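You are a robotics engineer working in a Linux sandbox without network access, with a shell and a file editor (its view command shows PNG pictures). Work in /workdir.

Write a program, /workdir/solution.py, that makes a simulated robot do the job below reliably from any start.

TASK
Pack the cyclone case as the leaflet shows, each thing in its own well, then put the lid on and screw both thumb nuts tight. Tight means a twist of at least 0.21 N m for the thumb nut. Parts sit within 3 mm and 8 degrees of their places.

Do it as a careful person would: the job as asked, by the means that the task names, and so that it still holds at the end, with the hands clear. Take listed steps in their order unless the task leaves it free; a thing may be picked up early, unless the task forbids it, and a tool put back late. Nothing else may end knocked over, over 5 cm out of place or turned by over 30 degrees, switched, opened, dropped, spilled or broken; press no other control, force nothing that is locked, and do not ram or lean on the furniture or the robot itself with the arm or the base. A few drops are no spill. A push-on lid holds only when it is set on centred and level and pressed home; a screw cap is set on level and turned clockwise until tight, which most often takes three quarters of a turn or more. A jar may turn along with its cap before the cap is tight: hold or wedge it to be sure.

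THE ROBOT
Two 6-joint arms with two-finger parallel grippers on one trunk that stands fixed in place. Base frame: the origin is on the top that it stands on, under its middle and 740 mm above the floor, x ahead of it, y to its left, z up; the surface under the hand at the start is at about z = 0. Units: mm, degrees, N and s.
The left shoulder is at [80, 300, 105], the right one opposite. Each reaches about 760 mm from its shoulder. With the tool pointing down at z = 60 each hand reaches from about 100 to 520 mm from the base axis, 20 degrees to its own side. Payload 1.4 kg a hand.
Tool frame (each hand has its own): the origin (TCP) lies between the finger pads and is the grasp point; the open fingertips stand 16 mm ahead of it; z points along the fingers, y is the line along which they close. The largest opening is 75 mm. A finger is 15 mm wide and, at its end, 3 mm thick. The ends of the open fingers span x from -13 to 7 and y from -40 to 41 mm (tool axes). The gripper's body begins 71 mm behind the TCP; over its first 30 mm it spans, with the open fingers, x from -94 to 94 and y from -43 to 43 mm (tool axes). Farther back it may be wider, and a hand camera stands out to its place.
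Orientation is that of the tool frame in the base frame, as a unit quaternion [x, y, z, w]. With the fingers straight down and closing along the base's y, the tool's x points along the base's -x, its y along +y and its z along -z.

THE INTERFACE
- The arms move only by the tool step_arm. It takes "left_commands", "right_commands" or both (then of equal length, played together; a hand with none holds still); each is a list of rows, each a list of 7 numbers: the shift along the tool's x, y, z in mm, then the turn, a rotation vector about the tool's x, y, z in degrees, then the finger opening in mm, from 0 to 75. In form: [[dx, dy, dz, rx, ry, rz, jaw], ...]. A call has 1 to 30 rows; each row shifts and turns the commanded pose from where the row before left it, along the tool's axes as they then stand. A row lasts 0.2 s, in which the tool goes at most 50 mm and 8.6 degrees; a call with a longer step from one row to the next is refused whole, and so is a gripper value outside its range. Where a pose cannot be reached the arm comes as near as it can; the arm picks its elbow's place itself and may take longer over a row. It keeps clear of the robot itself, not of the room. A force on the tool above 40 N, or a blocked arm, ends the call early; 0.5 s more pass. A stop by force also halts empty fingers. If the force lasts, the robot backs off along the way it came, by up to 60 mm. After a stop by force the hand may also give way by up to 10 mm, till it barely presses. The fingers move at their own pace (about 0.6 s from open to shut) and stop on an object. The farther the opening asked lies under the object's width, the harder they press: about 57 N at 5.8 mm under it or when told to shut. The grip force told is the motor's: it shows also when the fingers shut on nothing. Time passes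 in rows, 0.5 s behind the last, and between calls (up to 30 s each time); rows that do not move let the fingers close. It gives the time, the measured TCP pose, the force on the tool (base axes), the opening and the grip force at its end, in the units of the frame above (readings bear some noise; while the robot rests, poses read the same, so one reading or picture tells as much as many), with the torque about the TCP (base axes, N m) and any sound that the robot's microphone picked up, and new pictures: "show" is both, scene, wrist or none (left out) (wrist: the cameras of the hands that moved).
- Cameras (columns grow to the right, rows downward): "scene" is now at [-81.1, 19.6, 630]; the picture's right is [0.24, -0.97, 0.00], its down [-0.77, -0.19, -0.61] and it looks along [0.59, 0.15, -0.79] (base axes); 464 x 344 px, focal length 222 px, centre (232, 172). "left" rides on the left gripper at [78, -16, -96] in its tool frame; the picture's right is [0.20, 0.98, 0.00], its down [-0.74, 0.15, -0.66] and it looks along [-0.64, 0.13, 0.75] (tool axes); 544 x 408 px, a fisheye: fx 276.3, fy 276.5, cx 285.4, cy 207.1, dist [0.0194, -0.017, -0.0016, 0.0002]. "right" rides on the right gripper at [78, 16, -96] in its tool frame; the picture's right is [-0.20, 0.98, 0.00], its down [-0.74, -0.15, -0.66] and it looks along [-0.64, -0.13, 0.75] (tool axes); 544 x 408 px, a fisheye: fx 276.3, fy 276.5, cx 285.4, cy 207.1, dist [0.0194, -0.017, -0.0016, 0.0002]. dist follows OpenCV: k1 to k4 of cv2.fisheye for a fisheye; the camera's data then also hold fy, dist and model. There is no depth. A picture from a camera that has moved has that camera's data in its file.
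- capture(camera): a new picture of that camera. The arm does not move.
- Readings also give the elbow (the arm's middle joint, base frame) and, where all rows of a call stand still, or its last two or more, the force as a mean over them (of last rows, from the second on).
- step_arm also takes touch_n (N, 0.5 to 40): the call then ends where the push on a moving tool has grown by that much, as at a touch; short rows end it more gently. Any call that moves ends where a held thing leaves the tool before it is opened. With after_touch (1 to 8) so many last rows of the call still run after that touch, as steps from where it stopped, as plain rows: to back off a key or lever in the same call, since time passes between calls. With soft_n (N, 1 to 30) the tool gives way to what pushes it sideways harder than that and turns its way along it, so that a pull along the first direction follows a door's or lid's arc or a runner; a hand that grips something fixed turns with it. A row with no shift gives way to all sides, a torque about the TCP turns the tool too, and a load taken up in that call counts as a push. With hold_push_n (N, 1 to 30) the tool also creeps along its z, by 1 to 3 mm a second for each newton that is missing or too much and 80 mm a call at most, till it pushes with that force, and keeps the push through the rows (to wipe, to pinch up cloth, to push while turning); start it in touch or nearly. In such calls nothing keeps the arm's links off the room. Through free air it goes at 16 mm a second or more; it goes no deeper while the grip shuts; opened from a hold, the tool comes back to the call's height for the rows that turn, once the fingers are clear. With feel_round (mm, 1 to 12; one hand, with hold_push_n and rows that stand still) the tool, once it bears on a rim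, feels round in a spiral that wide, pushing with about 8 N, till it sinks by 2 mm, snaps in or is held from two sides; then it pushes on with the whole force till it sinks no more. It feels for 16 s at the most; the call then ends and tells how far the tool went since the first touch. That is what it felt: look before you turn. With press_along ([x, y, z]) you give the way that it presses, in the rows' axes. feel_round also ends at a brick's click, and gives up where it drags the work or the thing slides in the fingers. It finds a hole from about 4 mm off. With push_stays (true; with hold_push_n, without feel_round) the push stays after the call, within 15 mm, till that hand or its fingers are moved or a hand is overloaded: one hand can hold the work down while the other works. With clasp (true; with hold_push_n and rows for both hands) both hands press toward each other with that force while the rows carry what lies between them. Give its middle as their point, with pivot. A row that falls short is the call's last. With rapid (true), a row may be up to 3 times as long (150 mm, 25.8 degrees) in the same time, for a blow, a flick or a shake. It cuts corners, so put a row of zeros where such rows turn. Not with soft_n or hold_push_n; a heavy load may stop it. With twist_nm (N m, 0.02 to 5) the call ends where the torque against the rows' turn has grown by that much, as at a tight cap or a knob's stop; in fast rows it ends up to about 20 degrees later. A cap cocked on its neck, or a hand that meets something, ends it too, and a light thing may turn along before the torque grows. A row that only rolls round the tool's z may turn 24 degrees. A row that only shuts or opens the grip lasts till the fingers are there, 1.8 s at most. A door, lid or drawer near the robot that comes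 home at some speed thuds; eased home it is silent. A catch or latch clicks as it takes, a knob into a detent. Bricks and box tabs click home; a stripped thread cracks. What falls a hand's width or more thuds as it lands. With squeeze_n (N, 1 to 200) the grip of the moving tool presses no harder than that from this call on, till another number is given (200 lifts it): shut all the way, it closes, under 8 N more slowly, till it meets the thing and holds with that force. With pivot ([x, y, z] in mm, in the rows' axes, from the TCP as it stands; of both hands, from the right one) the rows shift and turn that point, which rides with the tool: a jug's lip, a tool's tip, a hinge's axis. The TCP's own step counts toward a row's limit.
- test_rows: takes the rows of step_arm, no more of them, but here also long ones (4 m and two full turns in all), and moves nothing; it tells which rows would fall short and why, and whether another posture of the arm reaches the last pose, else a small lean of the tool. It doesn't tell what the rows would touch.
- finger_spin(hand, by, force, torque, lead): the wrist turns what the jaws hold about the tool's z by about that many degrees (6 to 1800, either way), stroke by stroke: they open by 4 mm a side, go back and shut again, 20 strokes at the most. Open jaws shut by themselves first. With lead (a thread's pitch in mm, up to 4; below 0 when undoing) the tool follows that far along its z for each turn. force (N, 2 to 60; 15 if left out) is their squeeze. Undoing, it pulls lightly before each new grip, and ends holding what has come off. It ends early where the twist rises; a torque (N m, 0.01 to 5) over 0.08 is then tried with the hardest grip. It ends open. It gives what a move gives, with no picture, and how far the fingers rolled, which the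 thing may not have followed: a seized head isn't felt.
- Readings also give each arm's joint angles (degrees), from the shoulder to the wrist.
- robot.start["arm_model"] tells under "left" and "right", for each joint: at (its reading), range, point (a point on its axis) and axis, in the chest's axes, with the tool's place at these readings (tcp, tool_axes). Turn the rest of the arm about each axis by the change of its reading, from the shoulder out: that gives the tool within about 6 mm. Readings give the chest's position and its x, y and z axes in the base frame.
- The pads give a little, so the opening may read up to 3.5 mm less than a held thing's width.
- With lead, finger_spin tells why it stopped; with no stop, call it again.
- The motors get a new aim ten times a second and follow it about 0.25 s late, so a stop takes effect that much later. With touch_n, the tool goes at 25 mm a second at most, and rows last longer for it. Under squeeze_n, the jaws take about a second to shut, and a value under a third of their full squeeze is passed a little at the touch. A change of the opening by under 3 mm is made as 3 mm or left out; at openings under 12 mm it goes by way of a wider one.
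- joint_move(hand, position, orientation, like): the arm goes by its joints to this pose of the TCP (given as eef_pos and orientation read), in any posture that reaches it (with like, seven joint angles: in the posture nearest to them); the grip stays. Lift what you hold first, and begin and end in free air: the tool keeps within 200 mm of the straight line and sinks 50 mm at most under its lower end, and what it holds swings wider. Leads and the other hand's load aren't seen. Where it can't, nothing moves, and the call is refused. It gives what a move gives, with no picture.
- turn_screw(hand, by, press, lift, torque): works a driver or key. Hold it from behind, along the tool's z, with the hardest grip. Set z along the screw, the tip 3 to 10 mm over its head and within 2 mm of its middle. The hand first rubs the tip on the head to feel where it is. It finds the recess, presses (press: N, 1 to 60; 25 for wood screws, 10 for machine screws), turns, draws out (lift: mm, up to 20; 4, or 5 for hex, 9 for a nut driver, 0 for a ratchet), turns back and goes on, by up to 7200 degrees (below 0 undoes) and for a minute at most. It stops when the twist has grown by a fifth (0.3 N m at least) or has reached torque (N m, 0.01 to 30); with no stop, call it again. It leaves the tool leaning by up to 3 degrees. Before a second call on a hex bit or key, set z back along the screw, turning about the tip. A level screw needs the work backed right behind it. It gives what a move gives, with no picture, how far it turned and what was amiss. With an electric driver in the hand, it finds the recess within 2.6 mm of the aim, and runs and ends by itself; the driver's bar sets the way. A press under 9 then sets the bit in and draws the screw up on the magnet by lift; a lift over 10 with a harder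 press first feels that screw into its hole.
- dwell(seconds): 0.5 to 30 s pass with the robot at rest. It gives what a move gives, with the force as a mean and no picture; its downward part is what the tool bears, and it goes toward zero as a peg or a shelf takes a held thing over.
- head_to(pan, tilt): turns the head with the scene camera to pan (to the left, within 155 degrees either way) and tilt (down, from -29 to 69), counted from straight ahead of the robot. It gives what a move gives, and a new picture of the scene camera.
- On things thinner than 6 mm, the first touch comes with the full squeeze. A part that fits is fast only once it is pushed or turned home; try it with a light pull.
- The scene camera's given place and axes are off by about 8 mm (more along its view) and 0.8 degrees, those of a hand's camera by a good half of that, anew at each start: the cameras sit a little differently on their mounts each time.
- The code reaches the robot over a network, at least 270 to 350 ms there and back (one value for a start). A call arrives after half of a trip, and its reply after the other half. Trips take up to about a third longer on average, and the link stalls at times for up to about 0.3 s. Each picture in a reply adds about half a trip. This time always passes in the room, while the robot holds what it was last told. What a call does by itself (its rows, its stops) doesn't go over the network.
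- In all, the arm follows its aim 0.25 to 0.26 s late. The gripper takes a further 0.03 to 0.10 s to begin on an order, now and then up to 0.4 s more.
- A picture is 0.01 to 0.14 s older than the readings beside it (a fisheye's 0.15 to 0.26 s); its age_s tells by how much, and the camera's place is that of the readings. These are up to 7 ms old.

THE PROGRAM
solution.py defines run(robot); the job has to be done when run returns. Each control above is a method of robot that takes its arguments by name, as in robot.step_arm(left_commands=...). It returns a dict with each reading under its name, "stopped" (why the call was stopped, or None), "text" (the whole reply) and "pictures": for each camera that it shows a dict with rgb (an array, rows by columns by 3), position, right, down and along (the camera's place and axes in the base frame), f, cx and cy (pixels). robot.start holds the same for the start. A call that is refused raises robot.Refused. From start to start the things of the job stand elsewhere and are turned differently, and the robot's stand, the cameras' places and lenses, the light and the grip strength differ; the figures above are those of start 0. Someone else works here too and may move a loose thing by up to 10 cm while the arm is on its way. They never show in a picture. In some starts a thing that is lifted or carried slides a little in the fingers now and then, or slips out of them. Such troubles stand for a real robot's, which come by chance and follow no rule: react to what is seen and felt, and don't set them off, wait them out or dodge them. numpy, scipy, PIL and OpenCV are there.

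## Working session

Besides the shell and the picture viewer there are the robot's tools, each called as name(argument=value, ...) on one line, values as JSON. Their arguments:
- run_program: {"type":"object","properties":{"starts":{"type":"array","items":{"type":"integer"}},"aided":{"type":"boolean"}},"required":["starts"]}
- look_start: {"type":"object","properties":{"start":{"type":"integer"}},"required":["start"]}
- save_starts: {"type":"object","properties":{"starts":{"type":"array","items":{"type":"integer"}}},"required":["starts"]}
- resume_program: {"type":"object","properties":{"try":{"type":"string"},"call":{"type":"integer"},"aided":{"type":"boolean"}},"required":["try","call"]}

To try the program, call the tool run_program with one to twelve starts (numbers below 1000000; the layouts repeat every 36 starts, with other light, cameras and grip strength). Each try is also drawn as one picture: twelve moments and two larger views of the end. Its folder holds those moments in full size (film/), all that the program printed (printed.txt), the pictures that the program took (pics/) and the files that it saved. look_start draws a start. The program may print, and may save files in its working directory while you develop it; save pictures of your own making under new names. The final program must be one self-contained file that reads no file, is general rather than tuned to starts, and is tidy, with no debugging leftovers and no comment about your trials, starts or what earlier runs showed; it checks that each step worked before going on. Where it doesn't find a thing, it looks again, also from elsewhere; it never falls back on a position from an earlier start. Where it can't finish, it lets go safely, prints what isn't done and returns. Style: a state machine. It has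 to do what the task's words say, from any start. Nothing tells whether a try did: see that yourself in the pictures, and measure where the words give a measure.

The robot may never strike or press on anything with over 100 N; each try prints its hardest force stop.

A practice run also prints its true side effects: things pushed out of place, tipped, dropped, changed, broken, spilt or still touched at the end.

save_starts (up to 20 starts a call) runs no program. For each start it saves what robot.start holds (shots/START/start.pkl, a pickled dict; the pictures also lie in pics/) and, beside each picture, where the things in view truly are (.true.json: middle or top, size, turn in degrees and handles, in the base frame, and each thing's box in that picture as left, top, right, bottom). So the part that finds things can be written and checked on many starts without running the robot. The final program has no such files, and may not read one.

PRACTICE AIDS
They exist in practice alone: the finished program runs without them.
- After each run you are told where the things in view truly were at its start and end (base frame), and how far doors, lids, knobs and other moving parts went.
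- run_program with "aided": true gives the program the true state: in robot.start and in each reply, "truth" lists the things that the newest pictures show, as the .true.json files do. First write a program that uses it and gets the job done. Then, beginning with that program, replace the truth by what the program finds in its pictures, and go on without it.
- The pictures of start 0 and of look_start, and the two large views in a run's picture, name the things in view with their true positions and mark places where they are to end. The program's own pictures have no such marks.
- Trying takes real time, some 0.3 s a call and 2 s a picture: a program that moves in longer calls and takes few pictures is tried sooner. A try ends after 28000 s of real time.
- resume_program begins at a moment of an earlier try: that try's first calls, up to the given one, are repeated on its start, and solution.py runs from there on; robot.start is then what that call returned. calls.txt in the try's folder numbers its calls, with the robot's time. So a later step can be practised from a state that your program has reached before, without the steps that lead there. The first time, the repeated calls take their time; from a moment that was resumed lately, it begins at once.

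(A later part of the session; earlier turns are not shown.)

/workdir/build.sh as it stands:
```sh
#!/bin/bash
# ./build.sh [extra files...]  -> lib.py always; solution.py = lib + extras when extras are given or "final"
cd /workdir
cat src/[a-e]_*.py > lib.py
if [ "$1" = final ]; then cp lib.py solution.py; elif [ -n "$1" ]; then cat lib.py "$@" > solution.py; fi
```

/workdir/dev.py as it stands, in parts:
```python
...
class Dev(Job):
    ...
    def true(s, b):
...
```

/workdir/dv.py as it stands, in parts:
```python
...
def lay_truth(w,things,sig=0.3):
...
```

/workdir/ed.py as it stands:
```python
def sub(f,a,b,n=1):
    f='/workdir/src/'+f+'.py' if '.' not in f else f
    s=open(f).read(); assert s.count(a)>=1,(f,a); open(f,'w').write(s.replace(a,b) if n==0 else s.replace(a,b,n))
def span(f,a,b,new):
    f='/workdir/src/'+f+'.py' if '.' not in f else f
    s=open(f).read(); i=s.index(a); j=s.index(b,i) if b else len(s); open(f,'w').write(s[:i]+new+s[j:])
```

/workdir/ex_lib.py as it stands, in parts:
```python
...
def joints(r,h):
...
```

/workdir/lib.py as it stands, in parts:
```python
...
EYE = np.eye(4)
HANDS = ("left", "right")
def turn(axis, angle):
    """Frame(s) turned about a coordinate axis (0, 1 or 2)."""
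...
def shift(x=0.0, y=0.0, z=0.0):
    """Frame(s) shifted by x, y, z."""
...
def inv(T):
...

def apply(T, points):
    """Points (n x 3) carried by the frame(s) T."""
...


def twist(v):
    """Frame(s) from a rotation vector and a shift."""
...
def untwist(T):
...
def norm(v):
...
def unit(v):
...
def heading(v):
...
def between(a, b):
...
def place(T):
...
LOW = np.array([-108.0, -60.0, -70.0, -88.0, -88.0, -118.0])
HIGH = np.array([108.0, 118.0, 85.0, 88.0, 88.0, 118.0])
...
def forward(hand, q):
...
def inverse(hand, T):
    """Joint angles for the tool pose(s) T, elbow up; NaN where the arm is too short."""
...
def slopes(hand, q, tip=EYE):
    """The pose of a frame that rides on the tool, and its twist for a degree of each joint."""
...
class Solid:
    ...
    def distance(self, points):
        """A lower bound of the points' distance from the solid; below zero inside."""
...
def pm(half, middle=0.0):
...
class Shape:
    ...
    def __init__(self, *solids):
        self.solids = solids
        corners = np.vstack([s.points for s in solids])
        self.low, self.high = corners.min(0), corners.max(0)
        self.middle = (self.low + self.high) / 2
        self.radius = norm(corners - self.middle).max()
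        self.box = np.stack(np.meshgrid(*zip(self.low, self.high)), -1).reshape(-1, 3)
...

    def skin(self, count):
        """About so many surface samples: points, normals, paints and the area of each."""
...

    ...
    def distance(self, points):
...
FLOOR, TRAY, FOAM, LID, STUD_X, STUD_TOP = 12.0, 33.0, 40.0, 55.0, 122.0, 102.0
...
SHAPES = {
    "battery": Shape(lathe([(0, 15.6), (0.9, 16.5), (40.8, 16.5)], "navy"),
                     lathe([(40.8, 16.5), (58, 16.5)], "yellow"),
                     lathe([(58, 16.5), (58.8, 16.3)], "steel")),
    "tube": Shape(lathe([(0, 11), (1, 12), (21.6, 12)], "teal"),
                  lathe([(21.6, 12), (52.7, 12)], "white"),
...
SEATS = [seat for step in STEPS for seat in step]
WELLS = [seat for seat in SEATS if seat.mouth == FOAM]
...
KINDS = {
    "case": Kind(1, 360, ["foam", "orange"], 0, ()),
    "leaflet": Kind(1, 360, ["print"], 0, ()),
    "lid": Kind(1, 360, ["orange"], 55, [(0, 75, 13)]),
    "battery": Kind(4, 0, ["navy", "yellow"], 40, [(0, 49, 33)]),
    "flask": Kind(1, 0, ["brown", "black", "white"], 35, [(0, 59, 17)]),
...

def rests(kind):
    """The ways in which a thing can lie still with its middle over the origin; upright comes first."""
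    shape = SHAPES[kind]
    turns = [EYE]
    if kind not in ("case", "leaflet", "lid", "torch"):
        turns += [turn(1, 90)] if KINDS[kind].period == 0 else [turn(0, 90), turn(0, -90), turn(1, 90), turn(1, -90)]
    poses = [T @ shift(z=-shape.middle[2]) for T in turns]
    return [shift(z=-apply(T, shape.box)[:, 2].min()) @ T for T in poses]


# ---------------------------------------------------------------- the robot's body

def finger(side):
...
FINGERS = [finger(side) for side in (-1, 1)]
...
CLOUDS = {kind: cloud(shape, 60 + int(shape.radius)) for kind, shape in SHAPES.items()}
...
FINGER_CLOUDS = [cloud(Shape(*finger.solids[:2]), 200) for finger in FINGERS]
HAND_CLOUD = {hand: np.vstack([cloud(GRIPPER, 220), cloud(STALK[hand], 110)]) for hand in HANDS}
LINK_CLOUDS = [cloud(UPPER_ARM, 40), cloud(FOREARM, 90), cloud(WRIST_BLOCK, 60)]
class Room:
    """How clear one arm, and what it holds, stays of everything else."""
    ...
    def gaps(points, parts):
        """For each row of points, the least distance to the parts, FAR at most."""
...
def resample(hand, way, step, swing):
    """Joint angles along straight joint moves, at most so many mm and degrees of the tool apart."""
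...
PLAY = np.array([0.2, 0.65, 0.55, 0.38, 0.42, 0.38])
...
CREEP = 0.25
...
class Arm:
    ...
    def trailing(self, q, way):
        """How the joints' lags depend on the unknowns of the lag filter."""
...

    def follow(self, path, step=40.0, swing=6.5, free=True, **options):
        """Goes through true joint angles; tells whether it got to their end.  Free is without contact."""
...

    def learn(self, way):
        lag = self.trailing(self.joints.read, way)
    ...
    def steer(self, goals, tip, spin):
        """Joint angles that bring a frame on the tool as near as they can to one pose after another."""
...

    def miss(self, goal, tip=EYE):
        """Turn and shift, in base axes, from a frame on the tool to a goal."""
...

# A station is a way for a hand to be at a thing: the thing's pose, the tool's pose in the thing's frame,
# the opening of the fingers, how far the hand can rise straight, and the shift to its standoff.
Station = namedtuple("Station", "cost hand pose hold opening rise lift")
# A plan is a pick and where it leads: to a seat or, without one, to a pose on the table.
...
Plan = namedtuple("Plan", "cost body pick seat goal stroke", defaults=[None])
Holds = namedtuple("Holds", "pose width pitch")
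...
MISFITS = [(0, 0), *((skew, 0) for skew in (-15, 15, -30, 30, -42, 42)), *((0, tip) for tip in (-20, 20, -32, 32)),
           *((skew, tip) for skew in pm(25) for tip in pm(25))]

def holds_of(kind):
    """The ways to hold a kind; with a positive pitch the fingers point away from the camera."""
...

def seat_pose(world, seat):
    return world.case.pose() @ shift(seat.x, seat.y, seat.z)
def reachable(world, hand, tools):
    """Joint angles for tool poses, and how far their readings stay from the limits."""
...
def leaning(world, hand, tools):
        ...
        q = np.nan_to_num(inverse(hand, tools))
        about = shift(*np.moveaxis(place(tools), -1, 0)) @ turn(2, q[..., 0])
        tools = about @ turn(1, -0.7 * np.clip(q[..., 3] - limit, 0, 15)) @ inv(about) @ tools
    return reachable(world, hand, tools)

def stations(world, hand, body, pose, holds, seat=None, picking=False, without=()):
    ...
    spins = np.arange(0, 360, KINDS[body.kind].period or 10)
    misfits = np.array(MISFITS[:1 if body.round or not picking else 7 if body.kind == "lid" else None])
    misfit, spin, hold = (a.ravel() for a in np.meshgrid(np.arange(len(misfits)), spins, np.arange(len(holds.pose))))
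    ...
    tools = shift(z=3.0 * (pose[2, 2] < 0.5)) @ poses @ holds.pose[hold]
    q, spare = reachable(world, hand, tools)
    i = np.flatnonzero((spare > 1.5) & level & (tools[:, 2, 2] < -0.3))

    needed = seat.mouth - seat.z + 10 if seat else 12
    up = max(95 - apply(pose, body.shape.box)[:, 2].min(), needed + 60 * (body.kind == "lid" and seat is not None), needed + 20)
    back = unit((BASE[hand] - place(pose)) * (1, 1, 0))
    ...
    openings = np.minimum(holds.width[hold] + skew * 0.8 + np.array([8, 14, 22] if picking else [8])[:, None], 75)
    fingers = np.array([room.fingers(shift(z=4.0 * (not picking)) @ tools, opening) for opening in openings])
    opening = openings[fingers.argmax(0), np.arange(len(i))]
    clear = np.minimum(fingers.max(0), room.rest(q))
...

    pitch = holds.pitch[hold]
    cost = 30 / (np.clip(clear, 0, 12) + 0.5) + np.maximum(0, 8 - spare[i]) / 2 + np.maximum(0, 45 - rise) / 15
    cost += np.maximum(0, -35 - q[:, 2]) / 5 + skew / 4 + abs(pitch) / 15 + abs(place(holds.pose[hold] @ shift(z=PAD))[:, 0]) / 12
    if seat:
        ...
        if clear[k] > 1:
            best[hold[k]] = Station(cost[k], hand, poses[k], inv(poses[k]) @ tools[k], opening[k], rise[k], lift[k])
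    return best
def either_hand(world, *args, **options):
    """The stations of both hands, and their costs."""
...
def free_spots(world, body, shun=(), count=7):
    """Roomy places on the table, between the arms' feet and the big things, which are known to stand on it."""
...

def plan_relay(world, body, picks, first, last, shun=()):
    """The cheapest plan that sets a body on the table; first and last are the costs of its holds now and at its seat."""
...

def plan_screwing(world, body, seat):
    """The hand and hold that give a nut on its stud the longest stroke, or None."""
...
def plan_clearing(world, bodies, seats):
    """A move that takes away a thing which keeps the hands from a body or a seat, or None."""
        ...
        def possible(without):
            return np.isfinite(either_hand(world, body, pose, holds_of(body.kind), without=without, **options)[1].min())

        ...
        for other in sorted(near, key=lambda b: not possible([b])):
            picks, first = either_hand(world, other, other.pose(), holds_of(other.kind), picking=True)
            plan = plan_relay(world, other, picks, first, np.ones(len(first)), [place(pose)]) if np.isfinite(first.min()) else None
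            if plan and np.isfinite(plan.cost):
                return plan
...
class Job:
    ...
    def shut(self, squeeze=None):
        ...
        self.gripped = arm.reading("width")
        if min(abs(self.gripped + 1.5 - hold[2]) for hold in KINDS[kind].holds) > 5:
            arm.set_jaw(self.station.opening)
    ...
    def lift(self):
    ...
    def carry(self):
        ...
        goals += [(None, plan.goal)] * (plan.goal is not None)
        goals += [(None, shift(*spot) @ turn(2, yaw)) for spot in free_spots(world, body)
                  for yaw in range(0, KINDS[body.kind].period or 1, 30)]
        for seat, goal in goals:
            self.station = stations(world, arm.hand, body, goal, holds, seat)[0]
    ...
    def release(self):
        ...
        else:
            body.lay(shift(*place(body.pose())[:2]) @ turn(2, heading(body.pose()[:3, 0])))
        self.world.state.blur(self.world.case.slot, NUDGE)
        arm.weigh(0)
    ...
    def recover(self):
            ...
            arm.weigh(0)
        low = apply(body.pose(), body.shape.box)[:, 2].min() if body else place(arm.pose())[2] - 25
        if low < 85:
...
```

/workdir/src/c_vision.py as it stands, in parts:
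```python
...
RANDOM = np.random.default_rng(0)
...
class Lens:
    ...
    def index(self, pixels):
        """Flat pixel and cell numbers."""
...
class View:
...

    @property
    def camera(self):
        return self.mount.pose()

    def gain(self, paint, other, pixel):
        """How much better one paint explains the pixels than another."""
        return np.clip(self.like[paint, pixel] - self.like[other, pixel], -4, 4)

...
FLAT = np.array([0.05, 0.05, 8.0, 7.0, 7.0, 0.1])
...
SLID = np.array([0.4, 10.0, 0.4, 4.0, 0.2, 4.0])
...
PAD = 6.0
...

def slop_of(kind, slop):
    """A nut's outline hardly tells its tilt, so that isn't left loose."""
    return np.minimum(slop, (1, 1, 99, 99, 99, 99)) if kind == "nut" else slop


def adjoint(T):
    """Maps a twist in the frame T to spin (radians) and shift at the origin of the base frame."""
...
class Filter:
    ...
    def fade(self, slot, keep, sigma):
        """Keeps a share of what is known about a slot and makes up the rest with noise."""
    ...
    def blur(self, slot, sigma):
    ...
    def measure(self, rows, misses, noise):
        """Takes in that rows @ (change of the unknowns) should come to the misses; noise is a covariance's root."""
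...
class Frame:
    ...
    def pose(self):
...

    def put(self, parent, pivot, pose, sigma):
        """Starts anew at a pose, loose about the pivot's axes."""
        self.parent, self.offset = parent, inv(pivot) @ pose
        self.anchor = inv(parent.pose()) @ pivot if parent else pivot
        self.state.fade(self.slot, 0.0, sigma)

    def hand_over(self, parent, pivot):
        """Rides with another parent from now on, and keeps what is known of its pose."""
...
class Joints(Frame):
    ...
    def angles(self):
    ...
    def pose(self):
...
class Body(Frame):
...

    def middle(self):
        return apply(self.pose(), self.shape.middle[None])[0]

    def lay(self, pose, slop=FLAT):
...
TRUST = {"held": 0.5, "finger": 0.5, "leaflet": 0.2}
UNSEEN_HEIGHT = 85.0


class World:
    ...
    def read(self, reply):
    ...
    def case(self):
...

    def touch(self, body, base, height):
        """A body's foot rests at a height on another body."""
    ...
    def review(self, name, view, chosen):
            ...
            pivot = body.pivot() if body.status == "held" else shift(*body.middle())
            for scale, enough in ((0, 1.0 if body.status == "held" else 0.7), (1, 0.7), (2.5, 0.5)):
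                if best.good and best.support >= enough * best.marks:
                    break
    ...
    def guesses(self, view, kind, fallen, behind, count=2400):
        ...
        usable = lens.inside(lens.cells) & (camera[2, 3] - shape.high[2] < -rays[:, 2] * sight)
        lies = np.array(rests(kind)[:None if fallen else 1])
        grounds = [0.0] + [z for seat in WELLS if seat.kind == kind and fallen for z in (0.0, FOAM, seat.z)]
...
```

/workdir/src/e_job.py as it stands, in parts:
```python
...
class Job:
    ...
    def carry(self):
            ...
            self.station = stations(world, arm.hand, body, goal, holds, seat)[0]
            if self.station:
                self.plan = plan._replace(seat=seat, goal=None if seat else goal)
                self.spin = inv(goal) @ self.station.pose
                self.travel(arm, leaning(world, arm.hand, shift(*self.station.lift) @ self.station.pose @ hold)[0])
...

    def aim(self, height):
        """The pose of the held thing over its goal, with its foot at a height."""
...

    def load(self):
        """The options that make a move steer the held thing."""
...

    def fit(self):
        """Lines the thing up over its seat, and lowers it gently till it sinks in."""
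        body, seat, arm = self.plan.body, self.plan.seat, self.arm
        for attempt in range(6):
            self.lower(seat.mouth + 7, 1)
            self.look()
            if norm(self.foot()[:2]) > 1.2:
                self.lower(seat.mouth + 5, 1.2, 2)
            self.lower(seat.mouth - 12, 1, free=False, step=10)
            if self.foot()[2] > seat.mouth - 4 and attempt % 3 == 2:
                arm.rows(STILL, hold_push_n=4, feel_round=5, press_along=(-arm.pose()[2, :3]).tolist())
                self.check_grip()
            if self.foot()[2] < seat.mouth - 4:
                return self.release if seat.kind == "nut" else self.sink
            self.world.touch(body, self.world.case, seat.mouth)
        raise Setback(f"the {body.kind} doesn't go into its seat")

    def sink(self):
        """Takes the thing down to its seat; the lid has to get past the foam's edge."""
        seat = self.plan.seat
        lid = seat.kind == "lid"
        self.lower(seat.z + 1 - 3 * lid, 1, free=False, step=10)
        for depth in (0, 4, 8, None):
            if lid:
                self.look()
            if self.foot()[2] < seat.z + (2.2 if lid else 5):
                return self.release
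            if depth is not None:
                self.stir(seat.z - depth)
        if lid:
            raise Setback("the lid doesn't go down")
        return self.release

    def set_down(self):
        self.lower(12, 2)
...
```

```bash
cd /workdir && cat > e1.py <<'E'
from ed import *
span('d_move','    def follow(self, path','    def learn(self, way)','''    def aimed(self):
        """The joint angles of the commanded pose."""
        q = np.nan_to_num(inverse(self.hand, self.command.pose()))
        return q if norm(q - self.joints.read) < 25 else self.joints.read

    def drive(self, aims, **options):
        """Commands the joints through some angles; tells whether they ran to their end."""
        margin = np.sqrt(self.lag.cov[self.command.slot, self.command.slot][0, 0])
        aims = [self.aimed(), *np.clip(aims, LOW + margin, HIGH - margin)]
        aims = np.vstack([resample(self.hand, np.array(pair), 44, 7.6)[1:] for pair in zip(aims, aims[1:])])
        poses = np.concatenate([self.command.pose()[None], forward(self.hand, aims)])
        rows = untwist(inv(poses[:-1]) @ poses[1:])
        return all(self.rows(part, **options) for part in np.array_split(rows, (len(rows) + 29) // 30))

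    def follow(self, path, step=40.0, swing=6.5, free=True, **options):
        """Goes through true joint angles; tells whether it got to their end.  Free is without contact."""
        before = mark = self.joints.read
        aims = []
        for q in resample(self.hand, path, step, swing)[1:] - (self.angles() - before):
            mark = np.clip(mark, q - CREEP, q + CREEP)
            way = (q - mark) / CREEP
            aims.append(q + self.trailing(q, way) @ self.lag.x)
        if not self.drive(aims, **options):
            return False
        self.lag.fade(self.offset, np.exp(-norm(self.joints.read - before) / 150), PLAY / 2)
        if free:
            self.learn(way)
        return True

''')
sub('d_move','    def miss(self, goal','''    def plunge(self, high, low, tip, spin):
        """Moves a frame on the tool to one pose and straight on to another; tells whether it wasn't stopped.

        Each joint comes to the first pose the way that it goes on, so its play is taken up and its lag is measured.
        """
        top, bottom = self.steer([high, low], tip, spin)[1:] - (self.angles() - self.joints.read)
        way = np.sign(bottom - top)
        lag, run_up = self.trailing(top, way) @ self.lag.x, (bottom - top) / 2 + way * (2.6 * PLAY + 0.2)
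        aside = slopes(self.hand, top, tip)[1] * np.array([0.1, 0.1, 0.7 * spin, 1, 1, 0.2])[:, None]
        for _ in range(4):
            if not self.drive(top + lag - np.outer([1, 1, 0.5, 0], run_up)):
                break
            lag = self.aimed() - self.joints.read
            if norm(aside @ (top - self.joints.read)) < 0.45:
                break
        if not self.reply["stopped"]:
            self.drive(np.linspace(self.aimed(), bottom + lag, 4)[1:])
        return not self.reply["stopped"]

    def miss(self, goal''')
span('e_job','    def aim(self, height)','    def load(self)','''    def deepest(self):
        """The height of the held thing's foot to which it is taken, so that the fingers stay out of the wells."""
        return max(self.plan.seat.z + 1, FOAM + 3 - apply(self.station.hold, FINGER_TIPS)[:, 2].min())

    def aim(self, height):
        """The pose of the held thing over its goal, with its foot at a height."""
        seat = self.plan.seat
        return (seat_pose(self.world, seat._replace(z=0)) if seat else self.plan.goal) @ shift(z=height) @ self.spin

''')
span('e_job','    def fit(self)','    def set_down(self)','''    def fit(self):
        """Lines the thing up over its seat and lowers it; while it doesn't sink in, the aim goes round in a spiral."""
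        body, seat = self.plan.body, self.plan.seat
        low = seat.mouth - 12 if seat.kind == "nut" else max(seat.mouth - 12, self.deepest())
        for attempt in range(9):
            self.lower(seat.mouth + 8, 1)
            self.look()
            spread = np.sqrt(max(attempt - 1, 0))
            aside = turn(2, 137.5 * attempt) @ shift(0.55 * spread) @ turn(2, 0.25 * spread * (-1) ** attempt - 137.5 * attempt)
            if not self.arm.plunge(self.aim(seat.mouth + 4) @ aside, self.aim(low) @ aside, **self.load()):
                raise Setback(self.arm.reply["stopped"])
            self.check_grip()
            if self.foot()[2] < seat.mouth - 4:
                return self.release if seat.kind == "nut" else self.sink
            self.world.touch(body, self.world.case, seat.mouth)
        raise Setback(f"the {body.kind} doesn't go into its seat")

    def sink(self):
        """Takes the thing down in its seat; the lid has to get past the foam's edge."""
        lid, low = self.plan.seat.kind == "lid", self.deepest()
        self.lower(low - 3 * lid, 1, free=False, step=10)
        for depth in (1, 5, 9, None):
            if lid:
                self.look()
            if self.foot()[2] < low + (1.2 if lid else 4 if depth else 9):
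                return self.release
            if depth:
                self.stir(low - depth)
        raise Setback(f"the {self.plan.body.kind} doesn't go down")

''')
sub('d_move','HAND_CLOUD =','FINGER_TIPS = FINGERS[0].solids[0].points\nHAND_CLOUD =')
sub('d_plan','''    fingers = np.array([room.fingers(shift(z=4.0 * (not picking)) @ tools, opening) for opening in openings])
''','''    early = 0 if picking else np.clip(FOAM + 6 - apply(tools, FINGER_TIPS)[..., 2].min(1), 4, 8 if seat else 4)
    fingers = np.array([room.fingers(shift(z=early) @ tools, opening) for opening in openings])
''')
sub('e_job','''            if self.station:
                self.plan = plan._replace''','''            if self.station:
                self.setbacks[body] += bool(plan.seat and not seat)
                self.plan = plan._replace''')
# torch roll, seated things
span('c_vision','def slop_of','def adjoint','''def slop_of(kind, slop, pose=EYE):
    """A nut's outline hardly tells its tilt, nor a torch's its roll, so these aren't left loose."""
    return np.minimum(slop, {"nut": (1, 1, 99, 99, 99, 99), "torch": (0.5, 99, 99, 99, 99, 99)}.get(kind, 99))


''')
sub('c_vision','''            for scale, enough in ((0, 1.0 if body.status == "held" else 0.7), (1, 0.7), (2.5, 0.5)):
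                if best.good and best.support >= enough * best.marks:''','''            seated = body.status == "loose" and body.parent is not None
            for scale, enough in ((0, 1.0 if body.status == "held" else 0.7), (1, 0.7), (2.5, 0.5)):
                if best.good and (seated or best.support >= enough * best.marks):''')
E
python e1.py; grep -n "slop" src/c_vision.py src/e_job.py | cut -c1-200
```

```text
src/c_vision.py:115:        slope = norm(profile[:, 4:] - profile[:, :-4]) / 2
src/c_vision.py:118:        left, peak, right = slope[:, 1:-3], slope[:, 2:-2], slope[:, 3:-1]
src/c_vision.py:153:        slope = np.sum((pixels[1:] - pixels[0]) * normals, 2).T / 0.01
src/c_vision.py:154:        wrench = np.hstack([np.cross(points, slope), slope])
src/c_vision.py:239:def slop_of(kind, slop, pose=EYE):
src/c_vision.py:241:    return np.minimum(slop, {"nut": (1, 1, 99, 99, 99, 99), "torch": (0.5, 99, 99, 99, 99, 99)}.get(kind, 99))
src/c_vision.py:325:        pose, slope = slopes(self.hand, self.angles())
src/c_vision.py:326:        screws[:, self.slot] = adjoint(pose) @ slope
src/c_vision.py:336:        self.status, self.slop, self.facing, self.sightings, self.fit = "lost", FLAT, 0.0, 0, None
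src/c_vision.py:341:    def lay(self, pose, slop=FLAT):
src/c_vision.py:342:        """Starts anew at a pose; slop tells in which ways it may lie otherwise."""
src/c_vision.py:343:        self.status, self.slop = "loose", slop_of(self.kind, slop) * (1, 1, not self.round or pose[2, 2] < 0.9, 1, 1, 1)
src/c_vision.py:344:        self.put(None, shift(*apply(pose, self.shape.middle[None])[0]), pose, self.slop)
src/c_vision.py:379:            pose, slope = slopes(hand, joints_of(reply, hand))
src/c_vision.py:381:            slope = slope / READING[:, None]
src/c_vision.py:382:            angles = joints_of(reply, hand) + np.linalg.solve(slope.T @ slope + np.eye(6) / 0.05 ** 2, slope.T @ miss)
src/c_vision.py:414:    def add(self, kind, pose, slop=FLAT):
src/c_vision.py:420:        body.lay(pose, slop)
src/c_vision.py:431:        body.status, body.slop = "held", slop_of(body.kind, SLID)
src/c_vision.py:556:                pose = view.search(body.shape, pivot, old.pose, scale * body.slop, behind)[0] if scale else old.pose
src/c_vision.py:557:                new = view.rate(body.shape, view.settle(body.shape, pivot, pose, body.slop, others), others, behind)
src/c_vision.py:558:                swing = between(new.pose[:3, 2], old.pose[:3, 2]) / body.slop[:2].max()
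src/c_vision.py:562:                pose = view.search(body.shape, pivot, best.pose @ turn(2, 180), body.slop / 2, behind)[0]
src/c_vision.py:563:                new = view.rate(body.shape, view.settle(body.shape, pivot, pose, body.slop, others), others, behind)
src/c_vision.py:568:                body.put(body.parent, pivot, best.pose, body.slop)
src/c_vision.py:601:        """The distinct poses at which a kind's paints explain most, each with its slop."""
src/c_vision.py:612:            pivot, slop = shift(*middles[k]), slop_of(kind, ASKEW if apply(poses[k], shape.box)[:, 2].min() > 1 else FLAT)
src/c_vision.py:613:            sigma = np.r_[slop[:2], 15.0 * (period > 0 or poses[k, 2, 2] < 0.9), np.full(2, shape.radius / 5), slop[5]]
src/c_vision.py:617:                yield pose, slop
src/c_vision.py:619:                yield view.search(shape, shift(*middle), pose @ turn(2, 180), sigma / 2, behind)[0], slop
src/c_vision.py:633:            for pose, slop in self.candidates(view, kind, kind in fallen, behind):
src/c_vision.py:634:                pose = view.settle(shape, shift(*apply(pose, shape.middle[None])[0]), pose, slop, parts)
src/c_vision.py:635:                fits.append((view.rate(shape, pose, parts, behind), kind, slop))
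src/c_vision.py:636:        for fit, kind, slop in sorted(fits, key=lambda f: -f[0].merit):
src/c_vision.py:644:                added.append(self.add(kind, fit.pose, slop))
src/c_vision.py:654:        slop = np.array([0.05, 0.05, 2.0, 20.0, 20.0, 0.1])
src/c_vision.py:656:            pose = view.settle(shape, pose, view.search(shape, pose, pose, slop, front(layers))[0], slop, parts)
src/c_vision.py:657:            slop = slop / 2
```

```bash
cd /workdir && cat > e1.py <<'E'
from ed import *
span('c_vision','def slop_of','def adjoint','''def slop_of(kind, slop):
    """A nut's outline hardly tells its tilt, so that isn't left loose."""
    return np.minimum(slop, (1, 1, 99, 99, 99, 99)) if kind == "nut" else slop


''')
sub('c_vision','''    def lay(self, pose, slop=FLAT):''','''    def put(self, parent, pivot, pose, sigma):
        """A torch looks the same however it is rolled, so a loose one counts as level."""
        if self.kind == "torch" and self.status == "loose":
            pose = pose @ about(self.shape.middle, turn(0, heading(pose[2, [2, 1]] * (1, -1))))
        super().put(parent, pivot, pose, sigma)

    def lay(self, pose, slop=FLAT):''')
sub('a_geom','def apply(T, points)','''def about(point, T):
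    """The turn(s) T, made about a point."""
    to = shift(*np.moveaxis(point, -1, 0))
    return to @ T @ inv(to)


def apply(T, points)''')
sub('d_plan','''        about = shift(*np.moveaxis(place(tools), -1, 0)) @ turn(2, q[..., 0])
        tools = about @ turn(1, -0.7 * np.clip(q[..., 3] - limit, 0, 15)) @ inv(about) @ tools
''','''        lean = turn(2, q[..., 0]) @ turn(1, -0.7 * np.clip(q[..., 3] - limit, 0, 15)) @ turn(2, -q[..., 0])
        tools = about(place(tools), lean) @ tools
''')
span('b_zkit','def rests(kind)','# ---------------------------------------------------------------- the robot','''def rests(kind):
    """The ways in which a thing can lie still with its middle over the origin; upright comes first."""
    shape, turns = SHAPES[kind], [EYE]
    if kind == "nut":
        turns += list(turn(1, [47, 90, 180]))
    elif kind not in ("case", "leaflet", "lid", "torch"):
        turns += [*turn(0, pm(90)), *turn(1, pm(90))] if KINDS[kind].period else [turn(1, 90)]
    poses = np.array(turns) @ shift(z=-shape.middle[2])
    return shift(z=-apply(poses, shape.corners)[..., 2].min(1)) @ poses


''')
sub('b_model','''        corners = np.vstack([s.points for s in solids])
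        self.low, self.high = corners.min(0), corners.max(0)
        self.middle = (self.low + self.high) / 2
        self.radius = norm(corners - self.middle).max()''','''        self.corners = np.vstack([s.points for s in solids])
        self.low, self.high = self.corners.min(0), self.corners.max(0)
        self.middle = (self.low + self.high) / 2
        self.radius = norm(self.corners - self.middle).max()''')
sub('b_model','''    def skin(self, count):''','''    def lowest(self, pose):
        return apply(pose, self.corners)[:, 2].min()

    def skin(self, count):''')
sub('c_vision','lies = np.array(rests(kind)[:None if fallen else 1])','lies = rests(kind)[:None if fallen else 1]')
sub('c_vision','ASKEW if apply(poses[k], shape.box)[:, 2].min() > 1','ASKEW if shape.lowest(poses[k]) > 1')
sub('d_plan','95 - apply(pose, body.shape.box)[:, 2].min()','95 - body.shape.lowest(pose)')
sub('e_job','apply(body.pose(), body.shape.box)[:, 2].min()','body.shape.lowest(body.pose())',0)
span('c_vision','    def add(self, kind','    def touch(self','''    def add(self, kind, pose, slop=FLAT):
        """Lays a thing of this kind at a pose: the nearest lost one, or a new one."""
        lost = [b for b in self.bodies if b.kind == kind and b.status == "lost"]
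        body = min(lost, key=lambda b: norm(place(b.pose()) - place(pose))) if lost else Body(self.state, kind)
        if not lost:
            self.bodies.append(body)
        elif kind in ENDS_ALIKE and pose[2, 2] < 0.3:
            fall = apply(pose, body.shape.middle[None])[0] - body.middle() + 200 * body.pose()[:3, 2]
            pose = pose @ about(body.shape.middle, turn(0, 180 * (fall[:2] @ pose[:2, 2] < 0)))
        body.lay(pose, slop)
        body.facing, body.sightings = 0.0, 1
        return body

    def grasp(self, hand, body):
        """The fingers have shut on a body, which centres and squares it between them."""
        pivot, pose = self.tool[hand].pose() @ shift(z=PAD), body.pose()
        closing = abs(pivot[:3, 1] @ pose[:3, :3])
        axis = np.argmax((0, np.hypot(*closing[:2]), closing[2]) if body.round else closing)
        others, rolls = [k for k in (2, 0, 1) if k != axis], body.round and axis == 1
        across = unit(np.cross(pivot[:3, 1], pose[:3, others[0]]))
        pivot[:3, :3] = np.c_[across, pivot[:3, 1], np.cross(across, pivot[:3, 1])]
        centre = apply(inv(pose), place(pivot)[None]) * (not rolls, 1, 1)
        centre[0, axis] = body.shape.middle[axis]
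        body.hand_over(self.tool[hand], pivot)
        body.status, body.slop = "held", slop_of(body.kind, SLID)
        self.state.blur(body.slot, np.array([3, 0.7, 0 if rolls else 5, 0.5, 5, 0.3]))
        poses = body.anchor @ twist(np.vstack([np.zeros(6), 0.01 * np.eye(6)])) @ body.offset
        misses = np.c_[apply(poses, centre)[:, 0, 1], np.degrees(poses[:, 1, others]) * (1, not rolls)]
        rows = np.zeros((3, len(self.state.x)))
        rows[:, body.slot] = (misses[1:] - misses[0]).T / 0.01
        self.state.measure(rows, -misses[0], np.diag([0.4, 0.5, 0.5]))

''')
sub('c_vision','UNSEEN_HEIGHT = 85.0','''UNSEEN_HEIGHT = 85.0
# These look the same either way up; when one has fallen over, its top points away from where it stood.
ENDS_ALIKE = ("candle", "bandage", "tin", "matchbox")''')

# ---- planner
sub('d_plan','''# A station is a way for a hand to be at a thing: the thing's pose, the tool's pose in the thing's frame,
# the opening of the fingers, how far the hand can rise straight, and the shift to its standoff.
Station = namedtuple("Station", "cost hand pose hold opening rise lift")''','''# A station is a way for a hand to be at a thing: the thing's pose, the tool's pose in the thing's frame, the thing's
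# width there, the opening of the fingers, how far the hand can rise straight, and the shift to its standoff.
Station = namedtuple("Station", "cost hand pose hold width opening rise lift")''')
span('d_plan','def holds_of','def seat_pose','''def holds_of(kind, fallen=False):
    """The ways to hold a kind, with more of them for one that has fallen over; a positive pitch lifts the camera."""
    shape, period = SHAPES[kind], KINDS[kind].period
    size, middle = shape.high - shape.low, shift(*shape.middle)
    grips = [(shift(x, 0, z) @ turn(2, flip), width, (*range(-70, 0, 10), 0, 5, 10, *range(15, 71, 5)))
             for x, z, width in KINDS[kind].holds for flip in range(0, period or 1, 180)]
    if fallen and period:
        end = turn(1, 90) @ turn(2, 90) if size[0] > size[2] else turn(2, 90)
        grips += [(middle @ end @ turn(0, side) @ shift(z=size.max() / 2 - 14) @ turn(2, flip), np.median(size), range(-120, 121, 15))
                  for side in (0, 180) for flip in (0, 180)]
    elif fallen:
        grips += [(middle, size[1], [*range(-135, -74, 15), *range(75, 136, 15)])]
        grips += [(middle @ turn(0, side), size[2], [0]) for side in pm(90)]
    return Holds(*map(np.array, zip(*[(grip @ turn(1, 180 - pitch) @ shift(z=-PAD), width, pitch)
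                                      for grip, width, pitches in grips for pitch in pitches])))


''')
span('d_plan','''    misfits = np.array(MISFITS''','''    q, spare = reachable(world, hand, tools)
    i = np''','''    lying = picking and pose[2, 2] < 0.9
    misfits = np.array(MISFITS[:1 if body.round or lying or not picking else 7 if body.kind == "lid" else None])
    misfit, spin, hold = (a.ravel() for a in np.meshgrid(np.arange(len(misfits)), spins, np.arange(len(holds.pose))))
    poses, pads, (skew, tip) = pose @ turn(2, spin), place(holds.pose[hold] @ shift(z=PAD)), misfits[misfit].T
    level = abs((poses @ holds.pose[hold])[:, 2, 1]) < 0.15
    halfway, poses = (poses @ about(pads, turn(2, share * skew) @ turn(0, share * tip)) for share in (0.5, 1))
    tools = shift(z=2.0 * lying) @ poses @ holds.pose[hold]
''')
sub('d_plan','''    pitch = holds.pitch[hold]
''','''    pitch, lean = holds.pitch[hold], between(tools[:, :3, 2], -Z)
''')
sub('d_plan','abs(pitch) / 15 + abs(place(holds.pose[hold] @ shift(z=PAD))[:, 0]) / 12','lean / 15 + abs(pads[i, 0]) / 12')
sub('d_plan','''            best[hold[k]] = Station(cost[k], hand, poses[k], inv(poses[k]) @ tools[k], opening[k], rise[k], lift[k])''',
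'''            best[hold[k]] = Station(cost[k], hand, poses[k], inv(poses[k]) @ tools[k], holds.width[hold[k]], opening[k], rise[k], lift[k])''')
span('d_plan','def plan_relay','def plan_screwing','''def table_poses(body, spot, fallen):
    """The poses in which a body may be put on a spot of the table."""
    upright, *others = rests(body.kind)
    return [shift(*spot) @ turn(2, yaw) @ rest for rest in [upright] + others * fallen
            for yaw in range(0, KINDS[body.kind].period or 1 if rest is upright else 360, 30)]


def plan_relay(world, body, holds, picks, first, last, shun=()):
    """The first move of the cheapest way to a seat by way of the table; first and last are the holds' costs at its ends."""
    useful = np.flatnonzero(np.isfinite(np.minimum(first, last)).reshape(2, -1).any(0) | body.fallen)
    both, holds = np.r_[useful, useful + len(holds.pose)], Holds(*(column[useful] for column in holds))
    best, poses, costs = Plan(np.inf, body, None, None, None), [], []
    for spot in free_spots(world, body, shun):
        poses += table_poses(body, spot, body.fallen)
        costs += [either_hand(world, body, pose, holds)[1] for pose in poses[len(costs):]]
        middle, onward, upright = np.array(costs), last[both], np.array(poses)[:, 2, 2] > 0.9
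        for _ in range(3):
            rest = np.minimum(np.min(middle + onward, 1), np.where(upright, 80, np.inf))[:, None] + np.where(upright, 6, 20)[:, None]
            onward = np.minimum(onward, np.min(middle + rest, 0))
        total = first[both] + middle + rest
        n, k = np.unravel_index(total.argmin(), total.shape)
        best = Plan(total[n, k], body, picks[both[k]], None, poses[n])
        if best.cost < first.min() + min(last.min(), 80) + (150 if body.fallen else 22):
            break
    return best


def plan_step(world, bodies, seats, doubt):
    """The next move toward filling one of the seats, or None; doubt makes the choice of a grip vary."""
    plans, relays = [Plan(np.inf, None, None, None, None)], []
    for body in bodies:
        holds = holds_of(body.kind, body.fallen)
        picks, first = either_hand(world, body, body.pose(), holds, picking=True)
        first += RANDOM.uniform(0, 5 * doubt[body], len(first)) + 5 * doubt[body]
        for seat in seats if np.isfinite(first.min()) else ():
            if seat.kind == body.kind:
                last = either_hand(world, body, seat_pose(world, seat), holds, seat)[1]
                k = np.argmin(first + last)
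                plans.append(Plan(first[k] + last[k], body, picks[k], seat, None))
                relays.append((first.min() + last.min() + 14, body, holds, picks, first, last))
    if relays:
        bound, *relay = min(relays, key=lambda r: r[0])
        if bound < min(plan.cost for plan in plans):
            plans.append(plan_relay(world, *relay))
    best = min(plans, key=lambda plan: plan.cost)
    return best if np.isfinite(best.cost) else plan_clearing(world, bodies, seats)


''')
sub('d_plan','''            return np.isfinite(either_hand(world, body, pose, holds_of(body.kind), without=without, **options)[1].min())''',
'''            return np.isfinite(either_hand(world, body, pose, holds_of(body.kind, body.fallen), without=without, **options)[1].min())''')
sub('d_plan','''            picks, first = either_hand(world, other, other.pose(), holds_of(other.kind), picking=True)
            plan = plan_relay(world, other, picks, first, np.ones(len(first)), [place(pose)]) if np.isfinite(first.min()) else None
''','''            holds = holds_of(other.kind, other.fallen)
            picks, first = either_hand(world, other, other.pose(), holds, picking=True)
            plan = np.isfinite(first.min()) and plan_relay(world, other, holds, picks, first, np.ones(len(first)), [place(pose)])
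''')
sub('c_vision','''    def middle(self):
        return apply(self.pose(), self.shape.middle[None])[0]
''','''    @property
    def fallen(self):
        return bool(self.pose()[2, 2] < 0.9)

    def middle(self):
        return apply(self.pose(), self.shape.middle[None])[0]
''')
# ---- job
sub('e_job','if min(abs(self.gripped + 1.5 - hold[2]) for hold in KINDS[kind].holds) > 5:','if abs(self.gripped + 1.5 - self.station.width) > 5:')
sub('e_job','''        goals += [(None, shift(*spot) @ turn(2, yaw)) for spot in free_spots(world, body)
                  for yaw in range(0, KINDS[body.kind].period or 1, 30)]
''','''        spare = [pose for spot in free_spots(world, body) for pose in table_poses(body, spot, True)]
        goals += [(None, pose) for pose in sorted(spare, key=lambda pose: pose[2, 2] < 0.9)]
''')
sub('e_job','''        return (seat_pose(self.world, seat._replace(z=0)) if seat else self.plan.goal) @ shift(z=height) @ self.spin''',
'''        return (seat_pose(self.world, seat._replace(z=height)) if seat else shift(z=height) @ self.plan.goal) @ self.spin''')
sub('e_job','''            body.lay(shift(*place(body.pose())[:2]) @ turn(2, heading(body.pose()[:3, 0])))
''','''            body.lay(shift(*(body.middle() - apply(self.station.pose, body.shape.middle[None])[0])[:2]) @ self.station.pose)
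''')
E
python e1.py && ./build.sh && cat tplan.py
```

```text
from dv import *
import sys,collections
ns=sys.argv[1:] or sorted((n for n in os.listdir('shots') if os.path.exists(f'shots/{n}/start.pkl')),key=int)
for n in ns:
    s=pickle.load(open(f'shots/{n}/start.pkl','rb'));w=World(s);t0=time.time();w.floor=0
    th={(t['name'],tuple(t['centre'])):t for c in('scene','left','right') for t in json.load(open(f'shots/{n}/pics/000_{c}.true.json'))['things']}
    lay_truth(w,th.values());C=w.case.pose();rng=np.random.default_rng(int(n))
    w.add('lid',C@shift(-380,-110)@turn(2,rng.uniform(0,360)))
    for x in(250,330): w.add('nut',C@shift(x,175))
    out=[]
    for step in STEPS:
        todo=list(step);tries=0
        while todo and tries<12:
            tries+=1;B=[b for b in w.present(*[t.kind for t in todo]) if b.status=='loose']
            if not B: break
            p=plan_step(w,B,todo,collections.Counter())
            if not p: out.append('FAIL:'+','.join(b.kind+str(b.middle()[:2].round()) for b in B));break
            p.body.lay(seat_pose(w,p.seat) if p.seat else p.goal)
            if not p.seat or p.cost>20: out.append('%s%s%d/%d%s'%(p.body.kind[:3],p.pick.hand[0].upper(),between((p.pick.pose@p.pick.hold)[:3,2],-Z).round(),p.cost,'' if p.seat else '*'))
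            if p.seat: p.body.status='packed';todo.remove(p.seat)
        if tries==12: out.append('LOOP')
    print(n,'%.0fs'%(time.time()-t0),' '.join(out),flush=True)
```

```bash
cd /workdir && cat > tfall.py <<'E'
from dv import *
import sys,collections
def scene(n,rng):
    s=pickle.load(open(f'shots/{n}/start.pkl','rb'));w=World(s);w.floor=0
    th={(t['name'],tuple(t['centre'])):t for c in('scene','left','right') for t in json.load(open(f'shots/{n}/pics/000_{c}.true.json'))['things']}
    lay_truth(w,th.values());C=w.case.pose()
    if not w.present('lid'): w.add('lid',C@shift(-380,-110)@turn(2,rng.uniform(0,360)))
    for x in(250,330): w.add('nut',C@shift(x,175))
    return w
ns=[n for n in os.listdir('shots') if os.path.exists(f'shots/{n}/start.pkl')];ns.sort()
for seed in range(int(sys.argv[1]),int(sys.argv[2])):
    rng=np.random.default_rng(seed);n=rng.choice(ns);w=scene(n,rng);t0=time.time()
    kinds=sys.argv[3].split(',') if len(sys.argv)>3 else [s.kind for s in WELLS if s.kind!='torch']
    B=w.present(rng.choice(kinds))
    if not B: continue
    b=B[rng.integers(len(B))];seat=next(s for s in SEATS if s.kind==b.kind)
    for s in SEATS[:SEATS.index(seat)]:
        o=[x for x in w.present(s.kind) if x.status=='loose']
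        if o: o[0].lay(seat_pose(w,s));o[0].status='packed'
    room=Room(w,'left',[b]);R=rests(b.kind)
    def gap(p): return room.gaps(apply(p,CLOUDS[b.kind])[None],room.parts+room.foot)[0]
    for _ in range(100):
        r=R[rng.integers(1,len(R))];p=shift(*b.middle()[:2])@turn(2,rng.uniform(0,360))@shift(rng.uniform(10,50))@r
        if gap(p)>0: break
    if b.round:
        d=unit(np.cross(p[:3,2],Z))*rng.choice([-1,1])
        for _ in range(int(rng.uniform(0,150))):
            if gap(shift(*d)@p)<0: break
            p=shift(*d)@p
    b.lay(p);out=['%s at %s gap %.0f up %s:'%(b.kind,b.middle().round(),gap(p),p[2,:3].round(1))]
    for tries in range(8):
        p=plan_step(w,[b],[seat],collections.Counter())
        if not p: out.append('FAIL');break
        p.body.lay(seat_pose(w,p.seat) if p.seat else p.goal)
        out.append('%s%s%d/%d%s'%(p.body.kind[:3],p.pick.hand[0].upper(),between((p.pick.pose@p.pick.hold)[:3,2],-Z).round(),p.cost,'' if p.seat else '_' if p.body.fallen else '*'))
        if p.seat: break
    else: out.append('LOOP')
    print(seed,n,'%.0fs'%(time.time()-t0),' '.join(out),flush=True)
E
(timeout 280 python tfall.py 0 20 > v/f0.txt 2>&1 &  timeout 280 python tfall.py 20 40 > v/f1.txt 2>&1; wait); cat v/f0.txt v/f1.txt | cut -c1-170
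```

```text
0 58 0s tin at [680. 222.  12.] gap 30 up [ 0. -1.  0.]: FAIL
1 25 4s tin at [618. 191.  51.] gap 9 up [-1.  0.  0.]: tinL45/60_ tinL40/21* tinL0/5
2 5 6s battery at [ 88. -71.  16.] gap 6 up [-1.  0.  0.]: batR0/84_ batL20/60_ batL40/35* batL0/5
3 5 0s battery at [ 145. -292.   16.] gap 0 up [-1.  0.  0.]: FAIL
4 33 0s matchbox at [381. -70.  18.] gap 11 up [-1.  0.  0.]: FAIL
5 31 0s candle at [450. -43.  15.] gap 0 up [-1.  0.  0.]: FAIL
6 24 3s tin at [236.  -8.  12.] gap 30 up [0. 1. 0.]: tinR30/61_ tinR40/21* tinL0/5
7 8 2s tin at [268. -17.  51.] gap 23 up [-1.  0.  0.]: tinL40/30* tinL0/5
8 33 0s flask at [531. 296.  14.] gap 1 up [-1.  0.  0.]: FAIL
9 22 1s bandage at [212.  31.  18.] gap 30 up [-1.  0.  0.]: banR50/19
10 35 0s matchbox at [528.  47.  18.] gap 15 up [-1.  0.  0.]: FAIL
11 13 2s battery at [268.  -5.  16.] gap 14 up [-1.  0.  0.]: batL20/55_ batR40/25* batL20/8
12 3 2s battery at [ 436. -252.   16.] gap 0 up [-1.  0.  0.]: batR30/97_ batR20/55_ batR50/24
13 7 1s bandage at [356. -67.  18.] gap 1 up [-1.  0.  0.]: banL0/49_ banL40/20
14 130 0s candle at [736. 143.  15.] gap 23 up [-1.  0.  0.]: FAIL
15 8 0s candle at [752. 305.  15.] gap 30 up [-1.  0.  0.]: FAIL
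16 27 1s tin at [245. -11.  12.] gap 29 up [ 0. -1.  0.]: tinR30/54_ tinL55/15
17 34 1s candle at [433. 313.  15.] gap 1 up [-1.  0.  0.]: canL0/14* canL40/21
18 7 0s tube at [690. 244.  12.] gap 0 up [-1.  0.  0.]: FAIL
19 29 1s tube at [473. 289.  12.] gap 1 up [-1.  0.  0.]: tubL0/52_ tubR35/22
20 7 1s battery at [ 200. -224.   16.] gap 30 up [-1.  0.  0.]: batR0/50_ batR35/24
21 19 1s candle at [631. 169.  15.] gap 25 up [-1.  0.  0.]: canL40/50_ canL35/19
22 35 1s tube at [301. 207.  12.] gap 0 up [-1.  0.  0.]: tubL40/25
23 10 0s candle at [521.  73.  15.] gap 0 up [-1.  0.  0.]: FAIL
24 21 0s flask at [349. 383.  14.] gap 0 up [-1.  0.  0.]: FAIL
25 26 1s battery at [310. -89.  16.] gap 1 up [-1.  0.  0.]: batR40/26* batL20/8
26 58 4s radio at [130.  30.  14.] gap 30 up [0. 1. 0.]: radL45/66_ radR35/26* radL0/5
27 0 1s candle at [276. 295.  15.] gap 30 up [-1.  0.  0.]: canL35/19
28 31 1s candle at [377. 263.  15.] gap 0 up [-1.  0.  0.]: canL0/45_ canL40/20
29 8 2s battery at [367. -65.  16.] gap 0 up [-1.  0.  0.]: batL10/55_ batR25/26
30 12 1s battery at [254. 161.  16.] gap 4 up [-1.  0.  0.]: batL15/52_ batR35/24
31 28 1s bandage at [327. -81.  18.] gap 26 up [-1.  0.  0.]: banR50/19
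32 6 1s battery at [120. 144.  16.] gap 0 up [-1.  0.  0.]: batL10/57_ batL40/23
33 6 4s radio at [142. 108.  48.] gap 30 up [-1.  0.  0.]: radL0/56_ radL30/23* radL0/5
34 11 1s battery at [ 365. -411.   16.] gap 30 up [-1.  0.  0.]: batR40/24
35 12 2s flask at [549. 280.  14.] gap 24 up [-1.  0.  0.]: flaL20/48_ flaR35/20
36 21 2s battery at [277. -39.  16.] gap 1 up [-1.  0.  0.]: batL0/46_ batR35/22* batL0/5
37 130 0s candle at [833. 182.  15.] gap 30 up [-1.  0.  0.]: FAIL
38 17 4s radio at [126.  24.  14.] gap 19 up [0. 1. 0.]: radL0/92_ radR45/61_ radR40/22* radL0/5
39 94 1s tin at [214. -39.  12.] gap 30 up [ 0. -1.  0.]: tinR30/55_ tinR50/16
```

```bash
cd /workdir && cat > t.py <<'E'
import sys,re
src=open('tfall.py').read()
src=src[:src.index("    for tries in range(8)")].replace("range(int(sys.argv[1]),int(sys.argv[2]))","[0,4,5,8,10,23,24,14,18]")+'''
    print(seed,out[0],'axis',p[:2,2].round(1),'case',place(w.case.pose())[:2].round(),'in case',apply(inv(w.case.pose()),b.middle()[None])[0].round(), sorted((round(float(o.shape.distance(apply(inv(o.pose()),b.middle()[None]))[0])),o.kind) for o in w.present() if o is not b)[:3])
    H=holds_of(b.kind,True)
    for hand in HANDS:
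        sp=np.arange(0,360,KINDS[b.kind].period or 10);T=(shift(z=2)@p@turn(2,sp)[:,None]@H.pose).reshape(-1,4,4);hold=np.tile(np.arange(len(H.pose)),len(sp))
        q,spare=reachable(w,hand,T);i=np.flatnonzero((spare>1.5)&(abs(T[:,2,1])<.15)&(T[:,2,2]<-.3))
        if not len(i): print('  ',hand,'unreachable');continue
        room=Room(w,hand,(b,),[(b.shape,p)]);f=np.max([room.fingers(T[i],np.minimum(H.width[hold[i]]+o,75)) for o in(8,14,22)],0);r=room.rest(q[i])
        k=np.argsort(-np.minimum(f,r))[:3]
        print('  ',hand,len(i),['w%d lean%d f%.1f r%.1f'%(H.width[hold[i[j]]],between(T[i[j],:3,2],-Z),f[j],r[j]) for j in k],'first',np.isfinite(either_hand(w,b,p,H,picking=True)[1]).sum())
'''
sys.argv=sys.argv[:1];exec(src)
E
python t.py | cut -c1-200
```

```text
0 tin at [680. 222.  12.] gap 30 up [ 0. -1.  0.]: axis [-0.1  1. ] case [403. 120.] in case [-268.  124.   12.] [(56, 'leaflet'), (78, 'lid'), (81, 'candle')]
   left 6 ['w60 lean30 f5.5 r-3.6', 'w60 lean30 f5.5 r-3.6', 'w60 lean45 f4.9 r-18.3'] first 0
   right unreachable
4 matchbox at [381. -70.  18.] gap 11 up [-1.  0.  0.]: axis [0.9 0.5] case [403. 120.] in case [150. 119.  18.] [(19, 'case'), (51, 'flask'), (54, 'leaflet')]
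   left unreachable
   right unreachable
5 candle at [450. -43.  15.] gap 0 up [-1.  0.  0.]: axis [1.  0.3] case [368.  85.] in case [ 33. 149.  15.] [(27, 'leaflet'), (49, 'case'), (55, 'battery')]
   left 12 ['w29 lean30 f4.0 r0.7', 'w29 lean45 f4.0 r-3.8', 'w56 lean20 f4.0 r-5.3'] first 0
   right 22 ['w56 lean0 f2.3 r-2.7', 'w29 lean30 f4.0 r-3.5', 'w56 lean20 f4.0 r-5.3'] first 0
8 flask at [531. 296.  14.] gap 1 up [-1.  0.  0.]: axis [-0.4  0.9] case [403. 120.] in case [-215.  -34.   14.] [(17, 'candle'), (18, 'lid'), (67, 'tin')]
   left 29 ['w65 lean30 f-3.9 r5.9', 'w65 lean20 f-7.8 r21.5', 'w65 lean40 f-0.3 r-9.8'] first 0
   right unreachable
10 matchbox at [528.  47.  18.] gap 15 up [-1.  0.  0.]: axis [0.6 0.8] case [403. 120.] in case [-37. 140.  18.] [(36, 'leaflet'), (40, 'case'), (52, 'battery')]
   left unreachable
   right unreachable
23 candle at [521.  73.  15.] gap 0 up [-1.  0.  0.]: axis [0.8 0.7] case [403. 120.] in case [-50. 117.  15.] [(17, 'case'), (32, 'battery'), (36, 'battery')]
   left 13 ['w56 lean20 f-0.4 r0.2', 'w29 lean0 f-7.2 r6.1', 'w29 lean15 f-7.4 r-7.6'] first 0
   right 2 ['w29 lean30 f-8.1 r-7.3', 'w29 lean45 f-9.3 r-15.8'] first 0
24 flask at [349. 383.  14.] gap 0 up [-1.  0.  0.]: axis [-0.9 -0.5] case [350. 220.] in case [-163.   -1.   14.] [(23, 'case'), (45, 'candle'), (56, 'battery')]
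   left 32 ['w27 lean15 f-0.4 r3.4', 'w27 lean0 f-1.3 r-0.7', 'w65 lean0 f-2.9 r14.0'] first 0
   right unreachable
14 candle at [736. 143.  15.] gap 23 up [-1.  0.  0.]: axis [ 0.6 -0.8] case [403. 120.] in case [-252.  219.   15.] [(40, 'leaflet'), (119, 'case'), (168, 'battery')]
   left unreachable
   right unreachable
18 tube at [690. 244.  12.] gap 0 up [-1.  0.  0.]: axis [-0.2  1. ] case [403. 120.] in case [-290.  115.   12.] [(23, 'tin'), (78, 'leaflet'), (98, 'candle')]
   left 4 ['w66 lean40 f3.1 r-2.3', 'w66 lean50 f2.8 r-4.2', 'w66 lean60 f2.6 r-27.9'] first 0
   right unreachable
```

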